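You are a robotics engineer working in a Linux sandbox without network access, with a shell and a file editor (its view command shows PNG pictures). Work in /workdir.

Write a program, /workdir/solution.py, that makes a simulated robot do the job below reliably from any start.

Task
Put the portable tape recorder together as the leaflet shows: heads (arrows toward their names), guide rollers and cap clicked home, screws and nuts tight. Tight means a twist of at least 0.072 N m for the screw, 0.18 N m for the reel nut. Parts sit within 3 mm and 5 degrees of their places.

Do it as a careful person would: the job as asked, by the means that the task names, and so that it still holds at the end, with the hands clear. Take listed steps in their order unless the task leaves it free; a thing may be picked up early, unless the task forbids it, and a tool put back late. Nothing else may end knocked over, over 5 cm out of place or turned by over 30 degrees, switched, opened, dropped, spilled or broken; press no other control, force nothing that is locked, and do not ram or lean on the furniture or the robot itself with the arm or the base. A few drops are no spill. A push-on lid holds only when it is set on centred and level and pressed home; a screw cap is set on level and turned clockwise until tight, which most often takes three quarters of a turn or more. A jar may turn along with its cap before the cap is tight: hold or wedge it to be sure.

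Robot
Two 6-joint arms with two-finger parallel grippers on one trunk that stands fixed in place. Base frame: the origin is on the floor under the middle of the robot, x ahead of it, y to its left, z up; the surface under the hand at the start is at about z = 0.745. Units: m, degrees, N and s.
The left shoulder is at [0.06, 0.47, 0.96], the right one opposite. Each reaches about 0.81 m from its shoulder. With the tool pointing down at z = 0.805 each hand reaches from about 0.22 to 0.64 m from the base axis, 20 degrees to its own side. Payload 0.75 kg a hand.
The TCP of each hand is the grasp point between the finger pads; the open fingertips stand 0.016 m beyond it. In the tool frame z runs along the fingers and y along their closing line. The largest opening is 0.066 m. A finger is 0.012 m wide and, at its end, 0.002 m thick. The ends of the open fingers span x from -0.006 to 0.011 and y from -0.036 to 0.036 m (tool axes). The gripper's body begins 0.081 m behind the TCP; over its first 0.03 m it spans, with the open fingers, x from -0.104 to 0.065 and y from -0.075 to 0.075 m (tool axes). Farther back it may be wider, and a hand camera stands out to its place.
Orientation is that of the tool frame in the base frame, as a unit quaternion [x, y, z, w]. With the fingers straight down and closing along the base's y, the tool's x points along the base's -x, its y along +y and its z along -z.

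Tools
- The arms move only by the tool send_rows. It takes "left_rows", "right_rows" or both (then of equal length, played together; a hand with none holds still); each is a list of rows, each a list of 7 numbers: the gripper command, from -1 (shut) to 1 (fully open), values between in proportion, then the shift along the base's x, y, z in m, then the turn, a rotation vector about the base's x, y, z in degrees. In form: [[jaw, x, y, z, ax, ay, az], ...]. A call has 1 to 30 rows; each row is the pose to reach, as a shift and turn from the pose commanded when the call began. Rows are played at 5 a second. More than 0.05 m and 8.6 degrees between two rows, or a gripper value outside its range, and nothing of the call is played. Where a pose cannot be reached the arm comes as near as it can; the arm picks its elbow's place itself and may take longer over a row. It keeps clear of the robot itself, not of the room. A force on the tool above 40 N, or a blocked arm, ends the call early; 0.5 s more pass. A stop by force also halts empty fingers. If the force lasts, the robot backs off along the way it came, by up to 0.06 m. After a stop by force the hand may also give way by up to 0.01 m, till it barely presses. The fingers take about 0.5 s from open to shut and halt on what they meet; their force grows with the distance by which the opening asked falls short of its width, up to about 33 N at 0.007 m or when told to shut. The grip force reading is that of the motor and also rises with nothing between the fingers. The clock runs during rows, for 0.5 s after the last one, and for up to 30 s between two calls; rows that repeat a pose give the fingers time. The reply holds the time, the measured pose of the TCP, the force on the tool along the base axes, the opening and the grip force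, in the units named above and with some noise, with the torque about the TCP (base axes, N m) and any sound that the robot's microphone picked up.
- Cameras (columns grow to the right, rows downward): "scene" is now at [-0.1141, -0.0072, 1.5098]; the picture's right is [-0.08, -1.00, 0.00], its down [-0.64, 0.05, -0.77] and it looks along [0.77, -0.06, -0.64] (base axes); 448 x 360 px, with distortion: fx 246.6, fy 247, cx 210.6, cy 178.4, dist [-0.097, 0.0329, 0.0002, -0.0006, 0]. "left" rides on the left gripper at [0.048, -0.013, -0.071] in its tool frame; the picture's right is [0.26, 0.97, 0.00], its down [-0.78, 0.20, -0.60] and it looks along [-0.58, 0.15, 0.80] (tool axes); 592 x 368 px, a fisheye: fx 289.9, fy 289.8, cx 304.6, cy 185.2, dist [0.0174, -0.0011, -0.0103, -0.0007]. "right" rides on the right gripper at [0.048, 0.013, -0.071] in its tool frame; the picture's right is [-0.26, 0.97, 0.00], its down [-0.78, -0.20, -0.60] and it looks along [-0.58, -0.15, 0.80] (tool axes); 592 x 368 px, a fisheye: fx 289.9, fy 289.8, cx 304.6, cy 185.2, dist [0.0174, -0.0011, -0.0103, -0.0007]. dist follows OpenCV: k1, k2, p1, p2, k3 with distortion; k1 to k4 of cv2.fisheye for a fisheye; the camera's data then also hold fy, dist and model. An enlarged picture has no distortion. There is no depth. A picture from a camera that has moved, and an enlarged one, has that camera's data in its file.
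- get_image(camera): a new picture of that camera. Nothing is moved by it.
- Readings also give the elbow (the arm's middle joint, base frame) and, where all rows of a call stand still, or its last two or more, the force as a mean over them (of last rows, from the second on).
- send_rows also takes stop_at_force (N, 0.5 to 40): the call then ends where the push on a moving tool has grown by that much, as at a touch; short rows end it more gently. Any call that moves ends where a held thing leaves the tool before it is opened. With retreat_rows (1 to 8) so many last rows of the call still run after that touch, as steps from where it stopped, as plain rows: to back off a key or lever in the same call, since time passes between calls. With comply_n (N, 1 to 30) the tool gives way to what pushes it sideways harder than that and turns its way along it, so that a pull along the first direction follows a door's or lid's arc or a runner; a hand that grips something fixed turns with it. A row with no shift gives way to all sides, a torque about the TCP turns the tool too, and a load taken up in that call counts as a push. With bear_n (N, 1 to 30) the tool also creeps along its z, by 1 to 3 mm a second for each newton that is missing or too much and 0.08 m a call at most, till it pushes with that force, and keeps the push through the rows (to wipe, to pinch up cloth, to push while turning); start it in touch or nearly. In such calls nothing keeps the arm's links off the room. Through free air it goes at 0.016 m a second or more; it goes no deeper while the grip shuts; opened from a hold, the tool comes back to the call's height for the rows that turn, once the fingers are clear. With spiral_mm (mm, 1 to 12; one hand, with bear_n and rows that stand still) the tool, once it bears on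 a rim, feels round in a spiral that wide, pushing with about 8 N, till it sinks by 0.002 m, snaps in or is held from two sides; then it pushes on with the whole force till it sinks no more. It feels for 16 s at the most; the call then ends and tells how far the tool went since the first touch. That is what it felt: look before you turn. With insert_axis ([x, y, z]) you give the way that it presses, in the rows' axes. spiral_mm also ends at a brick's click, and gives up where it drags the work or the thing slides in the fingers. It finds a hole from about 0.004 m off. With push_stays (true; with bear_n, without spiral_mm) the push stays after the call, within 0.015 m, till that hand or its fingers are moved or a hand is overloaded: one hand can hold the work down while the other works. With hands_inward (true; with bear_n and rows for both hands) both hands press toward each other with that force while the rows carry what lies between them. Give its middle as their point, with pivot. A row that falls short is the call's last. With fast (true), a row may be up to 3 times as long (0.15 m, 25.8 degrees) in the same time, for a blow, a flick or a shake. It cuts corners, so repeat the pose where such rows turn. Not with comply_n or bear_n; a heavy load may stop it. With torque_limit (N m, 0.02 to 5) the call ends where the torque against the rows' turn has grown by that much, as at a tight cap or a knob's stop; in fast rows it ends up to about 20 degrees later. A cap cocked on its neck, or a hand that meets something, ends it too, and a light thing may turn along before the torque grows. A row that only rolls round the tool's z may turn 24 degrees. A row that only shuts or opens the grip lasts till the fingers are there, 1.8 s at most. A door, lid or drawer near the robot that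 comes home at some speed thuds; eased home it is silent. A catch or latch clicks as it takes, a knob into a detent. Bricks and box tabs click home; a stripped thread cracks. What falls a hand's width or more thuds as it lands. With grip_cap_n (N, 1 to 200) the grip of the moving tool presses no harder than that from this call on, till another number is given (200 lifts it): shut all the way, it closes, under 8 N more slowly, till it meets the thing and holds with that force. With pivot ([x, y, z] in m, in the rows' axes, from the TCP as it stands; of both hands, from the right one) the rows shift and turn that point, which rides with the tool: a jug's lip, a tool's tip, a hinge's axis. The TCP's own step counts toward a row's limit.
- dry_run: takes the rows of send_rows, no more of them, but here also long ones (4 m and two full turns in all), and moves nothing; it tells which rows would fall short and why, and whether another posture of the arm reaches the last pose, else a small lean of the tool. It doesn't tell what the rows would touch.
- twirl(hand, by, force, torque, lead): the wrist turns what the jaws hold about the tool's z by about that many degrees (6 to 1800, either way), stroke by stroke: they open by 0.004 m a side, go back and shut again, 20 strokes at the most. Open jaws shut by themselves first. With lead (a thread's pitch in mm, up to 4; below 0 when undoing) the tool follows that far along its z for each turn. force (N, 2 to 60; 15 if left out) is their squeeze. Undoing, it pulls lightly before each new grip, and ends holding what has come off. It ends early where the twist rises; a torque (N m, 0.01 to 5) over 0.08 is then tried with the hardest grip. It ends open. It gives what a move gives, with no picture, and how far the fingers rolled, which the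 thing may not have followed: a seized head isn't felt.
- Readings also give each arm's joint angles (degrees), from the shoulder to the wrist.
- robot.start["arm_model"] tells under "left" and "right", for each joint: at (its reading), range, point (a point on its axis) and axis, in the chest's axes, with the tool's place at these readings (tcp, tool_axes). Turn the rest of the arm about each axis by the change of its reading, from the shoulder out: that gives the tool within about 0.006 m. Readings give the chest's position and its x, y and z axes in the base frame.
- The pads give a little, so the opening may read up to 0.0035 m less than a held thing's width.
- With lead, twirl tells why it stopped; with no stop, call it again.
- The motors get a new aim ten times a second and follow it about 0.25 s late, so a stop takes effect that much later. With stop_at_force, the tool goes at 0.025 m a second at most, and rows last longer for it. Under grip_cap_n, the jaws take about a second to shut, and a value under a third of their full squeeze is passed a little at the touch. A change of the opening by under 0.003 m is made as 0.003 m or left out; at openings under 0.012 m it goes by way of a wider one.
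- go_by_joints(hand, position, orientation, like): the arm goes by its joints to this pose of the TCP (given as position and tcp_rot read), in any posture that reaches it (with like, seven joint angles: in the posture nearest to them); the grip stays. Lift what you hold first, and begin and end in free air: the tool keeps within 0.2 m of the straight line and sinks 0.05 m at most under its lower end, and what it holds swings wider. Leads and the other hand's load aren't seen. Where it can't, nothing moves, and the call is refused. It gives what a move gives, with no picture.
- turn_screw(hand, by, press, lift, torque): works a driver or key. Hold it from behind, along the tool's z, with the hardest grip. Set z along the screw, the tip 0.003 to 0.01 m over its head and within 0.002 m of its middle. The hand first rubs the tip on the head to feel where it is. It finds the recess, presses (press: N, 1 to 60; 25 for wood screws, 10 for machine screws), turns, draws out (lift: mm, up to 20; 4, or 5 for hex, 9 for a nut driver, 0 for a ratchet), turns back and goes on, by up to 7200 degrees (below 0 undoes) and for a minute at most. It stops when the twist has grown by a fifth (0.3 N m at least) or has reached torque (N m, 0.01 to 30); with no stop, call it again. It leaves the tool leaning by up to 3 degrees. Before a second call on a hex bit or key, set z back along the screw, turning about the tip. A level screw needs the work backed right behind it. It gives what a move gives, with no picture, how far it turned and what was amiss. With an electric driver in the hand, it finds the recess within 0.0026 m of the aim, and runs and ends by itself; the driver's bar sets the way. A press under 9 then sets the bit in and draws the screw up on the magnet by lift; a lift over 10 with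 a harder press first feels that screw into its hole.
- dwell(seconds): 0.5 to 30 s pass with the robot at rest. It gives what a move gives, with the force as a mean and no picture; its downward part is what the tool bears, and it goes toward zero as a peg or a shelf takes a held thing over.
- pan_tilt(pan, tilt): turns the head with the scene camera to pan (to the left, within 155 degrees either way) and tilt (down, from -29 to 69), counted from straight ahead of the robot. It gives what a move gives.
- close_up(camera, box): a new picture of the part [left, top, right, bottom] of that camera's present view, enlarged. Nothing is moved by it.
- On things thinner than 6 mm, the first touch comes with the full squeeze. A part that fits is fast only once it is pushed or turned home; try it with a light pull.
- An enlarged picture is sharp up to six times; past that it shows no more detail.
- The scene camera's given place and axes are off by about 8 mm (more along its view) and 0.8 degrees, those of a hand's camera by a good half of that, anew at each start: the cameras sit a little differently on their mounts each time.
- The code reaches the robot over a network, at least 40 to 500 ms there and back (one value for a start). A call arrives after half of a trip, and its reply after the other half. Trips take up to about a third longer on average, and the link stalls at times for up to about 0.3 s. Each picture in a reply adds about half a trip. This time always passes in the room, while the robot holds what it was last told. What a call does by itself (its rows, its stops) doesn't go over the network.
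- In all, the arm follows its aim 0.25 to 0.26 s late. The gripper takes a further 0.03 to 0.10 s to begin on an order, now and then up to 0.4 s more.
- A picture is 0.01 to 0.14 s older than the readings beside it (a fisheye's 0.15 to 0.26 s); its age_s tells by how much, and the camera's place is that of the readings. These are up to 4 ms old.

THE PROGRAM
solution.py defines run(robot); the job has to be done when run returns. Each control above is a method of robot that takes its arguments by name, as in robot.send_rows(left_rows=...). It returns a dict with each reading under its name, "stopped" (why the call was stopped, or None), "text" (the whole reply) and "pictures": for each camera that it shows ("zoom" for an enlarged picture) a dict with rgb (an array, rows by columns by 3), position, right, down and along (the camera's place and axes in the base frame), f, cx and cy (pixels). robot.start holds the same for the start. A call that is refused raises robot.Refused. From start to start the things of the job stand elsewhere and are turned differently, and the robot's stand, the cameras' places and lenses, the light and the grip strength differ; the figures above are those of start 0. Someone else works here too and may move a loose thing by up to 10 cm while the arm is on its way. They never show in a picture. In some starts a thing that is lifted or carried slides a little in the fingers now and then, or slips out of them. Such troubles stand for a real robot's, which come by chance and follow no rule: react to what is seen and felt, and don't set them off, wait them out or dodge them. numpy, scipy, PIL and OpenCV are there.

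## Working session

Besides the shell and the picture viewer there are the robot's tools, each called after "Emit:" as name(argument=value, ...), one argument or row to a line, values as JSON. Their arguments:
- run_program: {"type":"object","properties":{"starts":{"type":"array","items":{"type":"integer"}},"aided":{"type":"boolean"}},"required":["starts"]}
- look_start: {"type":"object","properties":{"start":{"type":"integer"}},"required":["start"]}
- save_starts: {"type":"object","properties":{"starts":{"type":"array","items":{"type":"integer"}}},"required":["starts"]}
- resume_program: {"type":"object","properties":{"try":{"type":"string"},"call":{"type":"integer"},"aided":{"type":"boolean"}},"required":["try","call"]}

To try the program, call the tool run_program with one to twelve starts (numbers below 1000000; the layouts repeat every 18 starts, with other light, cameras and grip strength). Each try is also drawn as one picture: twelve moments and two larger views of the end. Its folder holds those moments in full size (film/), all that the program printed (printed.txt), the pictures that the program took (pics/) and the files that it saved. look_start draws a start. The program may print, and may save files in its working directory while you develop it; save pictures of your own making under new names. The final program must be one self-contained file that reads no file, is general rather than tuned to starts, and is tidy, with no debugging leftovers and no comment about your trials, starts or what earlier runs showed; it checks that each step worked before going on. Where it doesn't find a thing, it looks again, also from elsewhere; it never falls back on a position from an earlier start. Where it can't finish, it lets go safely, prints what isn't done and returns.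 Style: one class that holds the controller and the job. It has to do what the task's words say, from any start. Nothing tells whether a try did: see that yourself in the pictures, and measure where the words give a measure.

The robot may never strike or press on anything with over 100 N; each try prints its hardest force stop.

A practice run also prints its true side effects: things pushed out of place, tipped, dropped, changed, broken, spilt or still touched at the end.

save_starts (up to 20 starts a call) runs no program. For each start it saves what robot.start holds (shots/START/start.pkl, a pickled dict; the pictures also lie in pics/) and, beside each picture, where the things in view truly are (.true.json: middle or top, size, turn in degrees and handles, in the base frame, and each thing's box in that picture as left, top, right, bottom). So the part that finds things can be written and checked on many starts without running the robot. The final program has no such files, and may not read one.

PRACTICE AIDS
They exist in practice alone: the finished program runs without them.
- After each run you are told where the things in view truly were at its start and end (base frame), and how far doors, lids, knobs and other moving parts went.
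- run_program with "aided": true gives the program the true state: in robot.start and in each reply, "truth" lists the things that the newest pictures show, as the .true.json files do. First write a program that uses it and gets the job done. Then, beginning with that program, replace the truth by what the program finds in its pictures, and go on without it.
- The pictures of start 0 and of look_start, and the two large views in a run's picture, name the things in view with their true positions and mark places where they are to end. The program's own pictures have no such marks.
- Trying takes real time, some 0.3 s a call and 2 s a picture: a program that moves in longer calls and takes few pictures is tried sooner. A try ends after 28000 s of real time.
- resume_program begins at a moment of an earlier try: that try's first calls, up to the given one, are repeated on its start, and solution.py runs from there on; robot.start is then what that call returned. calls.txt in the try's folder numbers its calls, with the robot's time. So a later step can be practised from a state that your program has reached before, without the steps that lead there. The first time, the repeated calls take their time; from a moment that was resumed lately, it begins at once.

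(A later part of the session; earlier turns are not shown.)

```bash
cd /workdir/runs; grep -v '##' 030_start169/log.txt | awk '/screw 5 insert/{f=1} f' | grep -v "settle\|state at\|  rec " | sed -n 22,60p | cut -c1-200; echo; grep -v '##' 030_start173/log.txt | awk '/screw 4 insert/{f=1} f' | grep -v "settle\|state at\|  rec " | head -24 | cut -c1-200
```

```text
   341   MEASURE head cover True 0.81 [-1.2 -0.4  0.4] yaw -0.14 tilt 1.79 truth []
   345 look right -> v026
   345   held 0.79 grip at [ 0.4  0.  16.2] slid [-0.03 -0.01  0.07] [-0.   0.1  0. ] gap 7.6
   345   MEASURE head cover True 0.76 [-1.2 -0.6  0.2] yaw -0.14 tilt 1.99 truth []
   351     creep False 4 0.2 -0.3 2.4 | [-0.3  0.2 13.2] 0.4 F [-2. -0.  1.]
   355     creep False 4 -0.1 -0.5 0.0 | [-0.4 -0.8 12.8] 0.4 F [-6. -3.  0.]
   358     creep False 4 -0.8 0.4 -0.4 | [-0.4 -0.5 12.8] 0.3 F [-5. -3.  1.]
   361     creep False 4 -0.5 0.4 2.3 | [-0.3  0.6 12.3] 0.6 F [-6. -4.  3.]
   364   !! stopped in row 3 (right hand): the held thing left the tool; the commanded pose is now the measured one ['follow', 'g', 'slide', 'again', 'insert']
   364     slide 3 push 0 [-0.3 -0.1  4.4] 0.7 F [ 2.  0. -0.]
   364 SLID True
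   367 look right -> v027
   367 MISHAP screw: the screw is not between the fingers
   367    in ['run', 'advance', 'insert', 'again', 'offer', 'sight_both', 'sight_held', 'check_grip']
   368   grip 10.0 -> 9.9 0.1
   377 look right -> v028
   377   MEASURE screw False 0.35 [0. 0. 5.] yaw -140.0 tilt 0.0 truth []
   381 overview [1939  701] -> v029
   381   spot 0.68 [536.3 -46.5 794.6] -90.06
   381   things 0.74 block:1.51 emeel:1.37 emeel:1.35 reble:1.42 reble:1.33 scver:1.19 guler:1.28 piler:1.28 renut:1.28 renut:1.28 rocap:1.30 reead:1.22 eread:1.20 caeve:1.17 guler:1.16 plead:1.10 scr
   381   things 0.81 screw:1.28
   381 SURVEY 19 rec [517.8 -51.6 813.6] -90.06 err [-0.8 -0.  -0.   1.6 -0.1 -2.2] [ 0.7  0.   0.4 -2.6  0.1  1.8] [ 6.5 -0.  -0.9  0.  -0.   0.1] cpu 84.59 MB 348
   381 ===== screw 5 insert
   417 look left -> v030
   417   rest screw True 0.59 0.77 moved [ 9.6 10.5  5.8] at [563.6  16.  824.1] tilt 179.99
   422 look left -> v031
   422   rest screw False 0.57 0.07 moved [ -6.4 -15.3   0. ] at [557.2   0.7 824.1] tilt 180.0
   422 MISHAP screw: the screw is not where it was
   422    in ['run', 'advance', 'insert', 'fetch', 'visit']
   423   grip 66 -> 65.8 0.2
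   429 overview [1939  701] -> v032
   429   spot 0.68 [536.3 -46.4 794.6] -90.06
   429   things 0.74 block:1.51 emeel:1.36 emeel:1.35 reble:1.41 reble:1.33 scver:1.21 guler:1.28 piler:1.28 renut:1.27 rocap:1.30 renut:1.27 reead:1.23 eread:1.21 caeve:1.17 guler:1.15 plead:1.10
   429   things 0.81 screw:1.27
   429 SURVEY 19 rec [517.8 -51.6 813.6] -90.06 err [-0.8 -0.  -0.   1.6 -0.1 -2.2] [ 0.7  0.   0.4 -2.6  0.1  1.8] [ 6.5 -0.  -0.9  0.  -0.   0.1] cpu 111.51 MB 348
   429 ===== screw 5 insert
   462 look left -> v033
   462   rest screw True 0.59 0.59 moved [ 9.7 11.2  5.6] at [563.4  16.7 824.1] tilt 179.99
   466 look left -> v034

   189 ===== screw 4 insert
   189 TAKE screw left lean 45 cost 1.0 rise 0.0 last True end [455.6  81.3 833.3] 39 0 tilts 36 45 cpu 59.02
   194 look left -> v015
   194   rest screw True 0.82 0.67 moved [-1.  -0.9 -0.3] at [423.  264.7 748.6] tilt 81.01
   198 look left -> v016
   214   second 0.51 [ 0.2  0.2  0.2  0.4  0.2 -0.1]
   215   grip 0 -> 7.8 33.3
   221 look left -> v017
   221   held 0.58 grip at [ 0.5  0.1 14.5] slid [-0.11  0.11 -0.44] [ 0.3  5.3 -0.4] gap 7.8
   221   MEASURE head cover True 0.88 [-1.   0.3 -0.3] yaw -0.28 tilt 0.09 truth []
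   224 look left -> v018
   224   held 0.61 grip at [ 0.4  0.2 14.4] slid [-0.09  0.07 -0.08] [-0.   0.1  0. ] gap 7.8
   224   MEASURE head cover True 0.85 [-0.9  0.3 -0.7] yaw -0.16 tilt 0.22 truth []
   231     creep False 4 0.3 0.4 3.3 | [-0.8 -1.8 13.1] 0.5 F [-1.  2. -1.]
   234     creep True 3 -2.2 0.3 -0.1 | [-0.8  0.1 12.4] 0.9 F [-4.  8.  1.]
   236     creep True 3 0.1 0.8 -0.8 | [ 0.1 -0.4 12.8] 0.5 F [-3.  7.  0.]
   238     creep True 2 -0.4 -0.1 2.3 | [ 0.3 -0.2 10.3] 0.7 F [-4.  8. -0.]
   240   !! stopped in row 3 (left hand): the held thing left the tool; the commanded pose is now the measured one ['follow', 'g', 'slide', 'again', 'insert']
   240     slide 3 push 0 [-1.7  0.8  4.3] 0.3 F [-3.  6. -0.]
   240 SLID True
   244 look left -> v019
   244 MISHAP screw: the screw is not between the fingers
   244    in ['run', 'advance', 'insert', 'again', 'offer', 'sight_both', 'sight_held', 'check_grip']
   245   grip 10.0 -> 9.9 0.0
```

```bash
cd /workdir/dev; wc -l src/*.py; cat src/f_job.py
```

```text
   166 src/a_geom.py
   270 src/b_shapes.py
   489 src/c_vision.py
   189 src/d_plan.py
   590 src/e_robot.py
   400 src/f_job.py
  2104 total

    # ---- bringing a held part onto its seat

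    def over(self, seat, goal, height):
        """The tool's pose that holds the part so high (mm) over its goal."""
        return self.recorder() @ shift(z=height) @ goal @ inv(self.held.pose)

    def aside(self, seat):
        """The shift from a seat's axis toward the hole of the loose part that has to be passed on the way there."""
        mouth = seat.pose @ shift(z=seat.clear)
        for thing in self.things:
            if thing.seat and thing.name == seat.through:
                return shift(*0.7 * (self.recorder() @ (thing.pose @ inv(thing.seat.pose) @ mouth - mouth))[:2, 3] / MM)
        return np.eye(4)

    def height_above(self, hand, goal):
        """How far (mm) the held part is above its goal."""
        return (self.tool(hand) @ self.held.pose - self.recorder() @ goal)[2, 3] / MM

    def sight_both(self, hand, seat, loose):
        view = self.look(hand)
        self.sight_held(view, loose)
        self.sight_recorder(view)
        for thing in self.things:
            if thing.seat and thing.name == seat.through:
                self.measure(view, thing)

    def offer(self, hand, seat, goal):
        """Holds the part in line with its seat, just clear of the pin or hole."""
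        self.travel(hand, self.over(seat, goal, seat.clear + 20))
        self.offered = SimpleNamespace(thing=self.held, seat=seat, pose=shift(z=seat.rest) @ goal, hand=hand)
        for loose, height, within in ((True, 7, 1), (False, 3, 0.5)):
            self.sight_both(hand, seat, loose)
            if np.linalg.norm(wrist_of(hand, self.over(seat, goal, seat.rest))) > SAFE_REACH + (1 if seat.through else 6) * MM:
                raise Mishap(f"the {seat.name} has turned in the fingers, and its place is now out of reach")
            self.settle(hand, self.aside(seat) @ self.over(seat, goal, seat.clear + height), within, 6)

    def enter(self, hand, seat, goal):
        """Eases the held part onto its pin or into its hole. A screw enters the cover first, and draws it into line."""
        for aside, depths in ([(self.aside(seat), (0.3, 1.8)), (np.eye(4), (1.8, 4.5))] if seat.through else [(np.eye(4), (0.5, 2.8))]):
            for depth in depths:
                self.creep(hand, aside @ self.over(seat, goal, max(seat.clear - depth, seat.rest)), 0.45 if seat.through else 0.6, 4)

    def slide(self, hand, seat, goal):
        """Lowers the held part to where it rests; False if it does not get there. Farther down, a caught part is pushed
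        harder. At the mouth it circles, but not a screw, which that would tilt in the fingers."""
        radii, mouth = ([], seat.clear - 5) if seat.through else ([1.2, 2.2, 3], seat.clear - 4)
        pushes = [6, 10, 15]
        self.enter(hand, seat, goal)
        while (height := self.height_above(hand, goal)) > seat.rest + 1:
            self.check_grip(hand, self.held)
            self.follow(hand, line(self.over(seat, goal, height), self.over(seat, goal, max(height - 5, seat.rest - 3)), 2))
            now = self.height_above(hand, goal)
            if now > max(height - 1.5, seat.rest + 1):
                if now > mouth and radii:
                    circle = disc(radii.pop(0), corners=8)
                    self.follow(hand, [shift(*spot) @ self.over(seat, goal, now - 1) for spot in (*circle / 2, *circle, (0, 0))], pushes=3)
                elif now <= mouth and pushes:
                    self.follow(hand, [self.over(seat, goal, now - 1)] * 3, pushes=pushes.pop(0))
                else:
                    return now < seat.rest + 3.5
        return True

    def press(self, hand, most):
        """Pushes straight down ever harder, till a snap is heard."""
        aim = self.tool(hand)
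        for push in np.linspace(10, most, 5):
            if self.snapped or self.follow(hand, [aim] * 3, pushes=push - np.array([4, 2, 0])):
                break
            aim[2, 3] = self.tool(hand)[2, 3]
        self.follow(hand, [self.tool(hand)] * 2)
        return self.snapped

    def press_in(self, hand, seat, goal):
        """Presses the held part into its catch, setting it straight before each push; False if it stands on the rim."""
        for most in (26, 30, 34):
            self.sight_both(hand, seat, most > 26)
            if most > 26 and self.height_above(hand, goal) > seat.clear - 2:
                return False
            self.settle(hand, self.over(seat, goal, min(self.height_above(hand, goal), seat.rest)), 0.7, 4)
            self.held.latched = self.press(hand, most)
            if self.held.latched:
                break
        if self.held.latched and self.held.kind.period == 360:
            self.sight_both(hand, seat, True)
            self.follow(hand, [self.over(seat, goal, self.height_above(hand, goal))] * 4, pushes=(4, 4, 8, 12))
        return True

    def swing(self, hand, seat, by, drop=0, push=0):
        """Turns the gripped part about its seat's axis."""
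        start, centre = self.tool(hand), (self.recorder() @ seat.pose)[:3, 3]
        shares = np.linspace(0, 1, int(abs(by) / 8) + 3)[1:]
        self.follow(hand, [shift(z=-drop * share) @ swung(start, centre, by * share) for share in shares], pushes=push)

    def insert(self, seat):
        """Fetches a part and slides it onto its seat; there it is clicked in, or started on its thread."""
        hand, goal = self.fetch(seat)
        thing, self.snapped = self.held, False
        clicks = seat.task == "click" and (thing.kind.period < 360 or abs(yaw_of(goal)) < 15)
        for spot in ((0, 0), (0, 0), *disc(0.8, corners=4 if seat.through else 1)):
            self.offer(hand, seat, goal)
            if self.slide(hand, seat, shift(*spot) @ goal) and (not clicks or self.press_in(hand, seat, goal)):
                break
            self.lift(hand, seat.clear + 5 - self.height_above(hand, goal))
        else:
            raise Mishap(f"the {seat.name} does not go onto its place")
        if seat.task == "screw":
            self.swing(hand, seat, -50, 1, 4)
        self.follow(hand, [self.tool(hand)])
        self.release(hand)
        thing.pose, thing.seat = inv(self.recorder()) @ thing.pose, seat
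        self.inspect(hand, thing)
        self.leg, self.offered, self.barred = None, None, []

    # ---- working on a part that is on its seat

    def height_of(self, thing):
        return (thing.pose - thing.seat.pose)[2, 3] / MM

    def upright(self, thing):
        """The pose in the world that a fitted part has when it stands straight on its seat."""
        yaw = yaw_of(thing.pose) * (thing.kind.period > 90)
        return self.recorder() @ thing.seat.pose @ shift(z=self.height_of(thing)) @ turn("z", yaw)

    def measure(self, view, thing):
        """Measures how a part sits on its seat; False if it does not show there."""
        part, guess, loose = thing.kind, self.upright(thing), 1.5 if thing.name == "head cover" else 0.5
        self.restated(view, thing)
        found = fit(view, part.shape, guess, spread((loose, loose, 2), (loose ** -1, loose ** -1, 5)), 4)
        if thing.seat.task == "click" and part.period == 360 and not thing.latched:
            self.paint(view, view.hand)
            found = find(view, part, [np.eye(4)], guess[:3, 3], 0.002, ((1, 1, 2), (5, 5, 6)), 2)
        pose = inv(self.recorder()) @ found.pose
        shows = (found.score > (0.25 if thing.latched else 0.42)
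                 and np.linalg.norm((pose - thing.seat.pose)[:2, 3]) < 4 * MM and tilt_of(pose) < 14)
        if shows:
            thing.pose = pose
        return shows

    def inspect(self, hand, thing):
        """Looks at a part on its seat. One that is not there is struck off."""
        view = self.look(hand)
        self.sight_recorder(view)
        if not self.measure(view, thing):
            self.offered = SimpleNamespace(thing=thing, seat=thing.seat, pose=thing.pose, hand=hand)
            self.things = [other for other in self.things if other is not thing]
            raise Mishap(f"the {thing.name} does not show on its place")

    def plan_stroke(self, thing, pose, penalty):
        stroke = best_stroke(thing.kind, pose, self.reliefs(thing), penalty, thing.kind.period < 90)
        if not np.isfinite(stroke.cost):
            raise Mishap(f"the {thing.name} cannot be gripped on its place")
        return stroke

    def clasp(self, thing, stroke):
        """Grips a fitted part."""
        hand = stroke.hand
        self.travel(hand, shift(z=22) @ self.upright(thing) @ stroke.grasp, min(thing.kind.width + 9, 66))
        self.inspect(hand, thing)
        self.settle(hand, shift(z=8) @ self.upright(thing) @ stroke.grasp, 0.8)
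        self.settle(hand, self.upright(thing) @ stroke.grasp, 0.7, 4)
        self.grip(hand, 0)
        self.check_grip(hand, thing)

    def unclasp(self, hand, thing):
        self.grip(hand, min(thing.kind.width + 9, 66))
        self.lift(hand, 22)
        self.inspect(hand, thing)

    def set_home(self, thing):
        """Sees that a loosely fitting part is all the way down."""
        if self.height_of(thing) > 2.5:
            stroke = self.plan_stroke(thing, self.upright(thing), abs(TURNS))
            self.clasp(thing, stroke)
            self.follow(stroke.hand, line(self.tool(stroke.hand), shift(z=-self.height_of(thing)) @ self.tool(stroke.hand), 1), pushes=6)
            thing.pose[2, 3] = thing.seat.pose[2, 3] + MM
            self.unclasp(stroke.hand, thing)
        if self.height_of(thing) > 2.8:
            raise Mishap(f"the {thing.name} does not go all the way down")

    def aim_head(self, thing):
        """Turns a head's arrow toward its name, or as far that way as the hand can; once there, presses it home."""
        left = abs(wrapped(yaw_of(thing.pose) + TURNS))
        stroke = self.plan_stroke(thing, self.upright(thing), left / 40 + 2 * (left > 7) + abs(TURNS) / 500)
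        self.clasp(thing, stroke)
        left, self.snapped = wrapped(yaw_of(thing.pose) + stroke.by), False
        by = stroke.by - left * (abs(left) < 12)
        self.swing(stroke.hand, thing.seat, by + np.sign(by), 0, 2)
        thing.pose = thing.pose @ turn("z", by)
        if abs(left) < 12 and not thing.latched and self.press(stroke.hand, 32):
            thing.latched, thing.pose[2, 3] = True, thing.seat.pose[2, 3]
        self.unclasp(stroke.hand, thing)

    def push_home(self, thing):
        """Presses on a part from above with the fingertips."""
        gap = 14 if thing.name == "guide roller" else 1
        top = shift(z=corners_of(thing.kind.shape)[:, 2].max() / MM)
        grasps = tools_for((top @ turn("z", np.arange(0, 360, 10)))[:, None], LEANS, 0.01).reshape(-1, 4, 4)
        tools = shift(z=2) @ self.upright(thing) @ grasps
        costs = np.array([tool_costs(hand, tools, self.reliefs(), gap, push=CLICK) for hand in HANDS])
        if not np.isfinite(costs.min()):
            raise Mishap(f"the top of the {thing.name} is out of reach")
        hand, grasp, self.snapped = HANDS[costs.min(1).argmin()], grasps[costs.min(0).argmin()], False
        self.travel(hand, shift(z=20) @ self.upright(thing) @ grasp, 40)
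        self.inspect(hand, thing)
        self.settle(hand, shift(z=4) @ self.upright(thing) @ grasp, 0.8, gap=gap)
        self.creep(hand, shift(z=-2) @ self.upright(thing) @ grasp, 0.8)
        if self.press(hand, 22 if thing.latched else 37):
            thing.latched, thing.pose[2, 3] = True, thing.seat.pose[2, 3]
        self.lift(hand, 22)
        self.grip(hand, 40)
        self.inspect(hand, thing)

    def click(self, thing):
        """Sees that a part is clicked home, and that a head's arrow points at its name. A part that stays down after
        two of the hardest pushes is home, even if its snap was not heard."""
        head, twists, pushes = thing.kind.period == 360, 0, 0
        while twists + pushes < 6:
            askew = abs(wrapped(yaw_of(thing.pose))) * head
            thing.latched |= pushes > 1 and askew < 10 and self.height_of(thing) < 1.5
            aimed = askew < (2.5 if twists < 2 else 4)
            if thing.latched and aimed and (pushes or head * tilt_of(thing.pose) < 2):
                return
            if thing.latched and not aimed or head and not thing.latched and (askew > 10 or twists < pushes):
                self.aim_head(thing)
                twists += 1
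            else:
                self.push_home(thing)
                pushes += 1
        raise Mishap(f"the {thing.name} does not click home")

    def twist_on(self, hand, seat):
        """The clockwise twist (N m) that the hand exerts about a seat's axis."""
        lever = self.tool(hand)[:3, 3] - (self.recorder() @ seat.pose)[:3, 3]
        return (self.reply[hand + "_moment"] + np.cross(lever, self.reply[hand + "_ft_force"]))[2]

    def tighten(self, thing):
        """Turns a screw or nut clockwise, stroke by stroke, till it is down and the fingers slip on it or roll off it.
        If they never tell so, it has been turned on well past the length of its thread."""
        seat, (lowest, slip) = thing.seat, (0.9, 0.15) if thing.name == "screw" else (0, 0.26)
        stroke = self.plan_stroke(thing, shift(z=lowest + 0.7) @ self.recorder() @ seat.pose, np.where(TURNS < 0, 200 / abs(TURNS + 0.01), np.inf))
        hand, angles = stroke.hand, np.linspace(0, stroke.by, 2 * int(-stroke.by / 16) + 3)

        def tool(angle, up=0):
            return shift(z=up + max(lowest - self.height_of(thing), 0)) @ self.upright(thing) @ turn("z", angle) @ stroke.grasp

        self.clasp(thing, stroke)
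        advance, left, stiff = -stroke.by / 360 * seat.pitch, seat.rest + 2, 0
        for count in itertools.count(1):
            left = min(left, self.height_of(thing) + 2.5)
            thing.pose[2, 3] -= np.clip(self.height_of(thing), 0, advance) * MM
            lost = self.follow(hand, [tool(angle) for angle in angles[1:]], 0, pushes=2)
            if self.holds(hand, thing):
                left, stiff = left - advance, (stiff + 1) * (self.twist_on(hand, seat) > slip and self.height_of(thing) < 1.5)
            elif lost and self.height_of(thing) < 0.7 and np.degrees(np.linalg.norm(apart(tool(0), self.tool(hand))[3:])) > -stroke.by / 2:
                left, stiff = left - advance / 2, stiff + 0.5
            if left < 0 or stiff > 2 or count * advance > seat.rest + 5:
                break
            self.glide(hand, [tool(angle, 5) for angle in angles[::-2]] + [tool(0, 3)] * 2, thing.kind.width + 12, fast=True)
            if count % 4 == 0:
                self.inspect(hand, thing)
            self.creep(hand, tool(0), 1, 3)
        self.unclasp(hand, thing)
        if self.height_of(thing) > 2 or not stiff and (left > 0 or thing.name == "reel nut"):
            raise Mishap(f"the {thing.name} is not tight yet")

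    # ---- bringing the recorder within reach

    def berth(self):
        """A pose nearer to the robot and square to it, to which only loose parts are in the recorder's way; None if there is none."""
        here = self.recorder()
        fixed = [body for thing in self.things if thing.name in CLUTTER for body in placed(thing.kind.shape, thing.pose)]
        relief, way = reliefs_of(self.floor, fixed)[1], -unit(here[:2, 3])
        for length in np.arange(np.clip(np.hypot(*here[:2, 3]) / MM - 520, 25, 130), 5, -5):
            berth = shift(*way * length) @ here @ turn("z", -wrapped(yaw_of(here), 90))
            outline = carry(berth, level(np.vstack([np.linspace((-150, y), (150, y), 60) for y in (-117, 105)]), 0))
            if np.percentile(heights_at(relief, outline), 90) < TABLE + 3 * MM:
                return berth
        return None

    def clear_way(self, berth):
        """Sets aside the parts that the recorder would run into, or come too near to."""
        case = np.vstack([level(oblong(-150, 150, -117, 105), z) for z in (-69, 4)])
        swept = lump(np.vstack([carry(self.recorder(), case), carry(berth, case)]))
        arrived = reliefs_of(self.floor * 0, placed(RECORDER.shape, shift(x=-20) @ berth))[2]
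        for thing in [thing for thing in self.things if thing.name in KINDS and not thing.seat]:
            if heights_at(arrived, carry(thing.pose, footprint(thing.kind))).any():
                later = reliefs_of(self.floor, self.scenery(thing) + swept)
                spots = np.concatenate(parking_poses(thing.kind, later[0], self.bare) or [np.zeros((0, 4, 4))])
                for _ in range(3 if len(spots) else 0):
                    leg = first_leg(thing.kind, thing.pose, spots, grasp_costs(thing.kind, spots, later), self.reliefs(thing))
                    if np.isfinite(leg.cost) and self.take(thing, leg):
                        self.put_down(leg.hand, leg.end)
                        break
        self.leg = None

    def tow(self, berth):
        """Draws the recorder along the table with both hands, by a pair of its pins."""
        pins = pin_grasps(self.recorder(), self.reliefs())
        if not np.isfinite(pins.cost):
            raise Mishap("the recorder's pins are out of reach")
        for hand, grasp in pins.grasps.items():
            self.travel(hand, shift(z=30) @ self.recorder() @ grasp, 24, hand == HANDS[0])
            self.sight_recorder(self.look(hand))
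            self.settle(hand, self.recorder() @ grasp, 1, 5)
            self.grip(hand, 0)
            if self.gap(hand) < 2:
                raise Mishap("the pin is not between the fingers")
        ways = {hand: ((berth - self.recorder()) @ grasp)[:3, 3] for hand, grasp in pins.grasps.items()}
        self.play({hand: [frame(origin=share * (way + TOW_LAG * unit(way))) @ tool_at(hand, self.arms[hand].aim)
                          for share in np.linspace(0, 1, 31)[1:]] for hand, way in ways.items()})
        for hand in HANDS:
            self.follow(hand, [self.tool(hand)])
        for hand in HANDS:
            self.grip(hand, 24)
            self.lift(hand, 35)

    def draw_nearer(self):
        """Brings the recorder's seats within easy reach, as far as there is room."""
        for _ in range(4):
            berth = None if within_reach(self.recorder(), self.floor) else self.berth()
            if berth is None:
                break
            self.clear_way(berth)
            self.tow(berth)
            self.survey()
        self.moored = True

    # ---- the job

    def next_seat(self):
        """The first seat in the leaflet's order that needs work. Screws and nuts are started in pairs, then tightened."""
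        for step in LEAFLET:
            unfinished = [seat for seat in step if not (self.thing_on(seat) and self.thing_on(seat).done)]
            if unfinished:
                return min(unfinished, key=lambda seat: seat.task == "screw" and bool(self.thing_on(seat)))
        return None

    def advance(self, seat):
        thing = self.thing_on(seat)
        if thing:
            {"set": self.set_home, "click": self.click, "screw": self.tighten}[seat.task](thing)
            thing.done = True
        elif self.moored:
            self.insert(seat)
        else:
            self.draw_nearer()

    def let_go(self):
        """Puts what is held back where it was taken, and opens and raises the hands."""
        if self.held and self.holds(self.leg.hand, self.held):
            self.offered = None
            with suppress(Mishap):
                self.lift(self.leg.hand, 40)
                self.put_down(self.leg.hand, self.leg.start)
        self.things, self.held = [thing for thing in self.things if thing is not self.held], None
        for hand in HANDS:
            if not self.arms[hand].parked:
                self.grip(hand, min(self.gap(hand) + 10, 66))
                self.follow(hand, line(self.tool(hand), shift(z=30) @ self.tool(hand), 7))

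    def recover(self):
        """Frees the hands and takes stock. A part that was lost over its seat may have landed on it."""
        self.let_go()
        self.barred += [self.leg] * bool(self.leg)
        offered, self.offered, self.leg = self.offered, None, None
        if offered:
            thing = offered.thing
            thing.seat, thing.pose = offered.seat, offered.pose
            self.things = [other for other in self.things if other is not thing] + [thing]
            with suppress(Mishap):
                self.hover(offered.hand, self.pose_of(thing)[:3, 3], backs=(70, 100))
                self.inspect(offered.hand, thing)
            self.offered = None
        self.survey()

    def run(self):
        """Works through the leaflet. After a mishap it takes stock and goes on from what it then finds."""
        self.reply = self.robot.pan_tilt(pan=0, tilt=48)
        mishaps, shaken = Counter(), True
        while (seat := self.next_seat()) and mishaps[id(seat)] < 8:
            try:
                if shaken:
                    self.recover()
                else:
                    self.advance(seat)
                shaken = False
            except (Mishap, self.robot.Refused, ValueError) as mishap:
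                print(f"{seat.name}: {mishap}")
                mishaps[id(seat)] += 1
                shaken = True
        if self.next_seat():
            self.let_go()
            print("Not done:", ", ".join(seat.name for seat in SEATS if not (self.thing_on(seat) and self.thing_on(seat).done)))
        for hand in HANDS:
            self.park(hand)


def run(robot):
    Assembler(robot).run()
```

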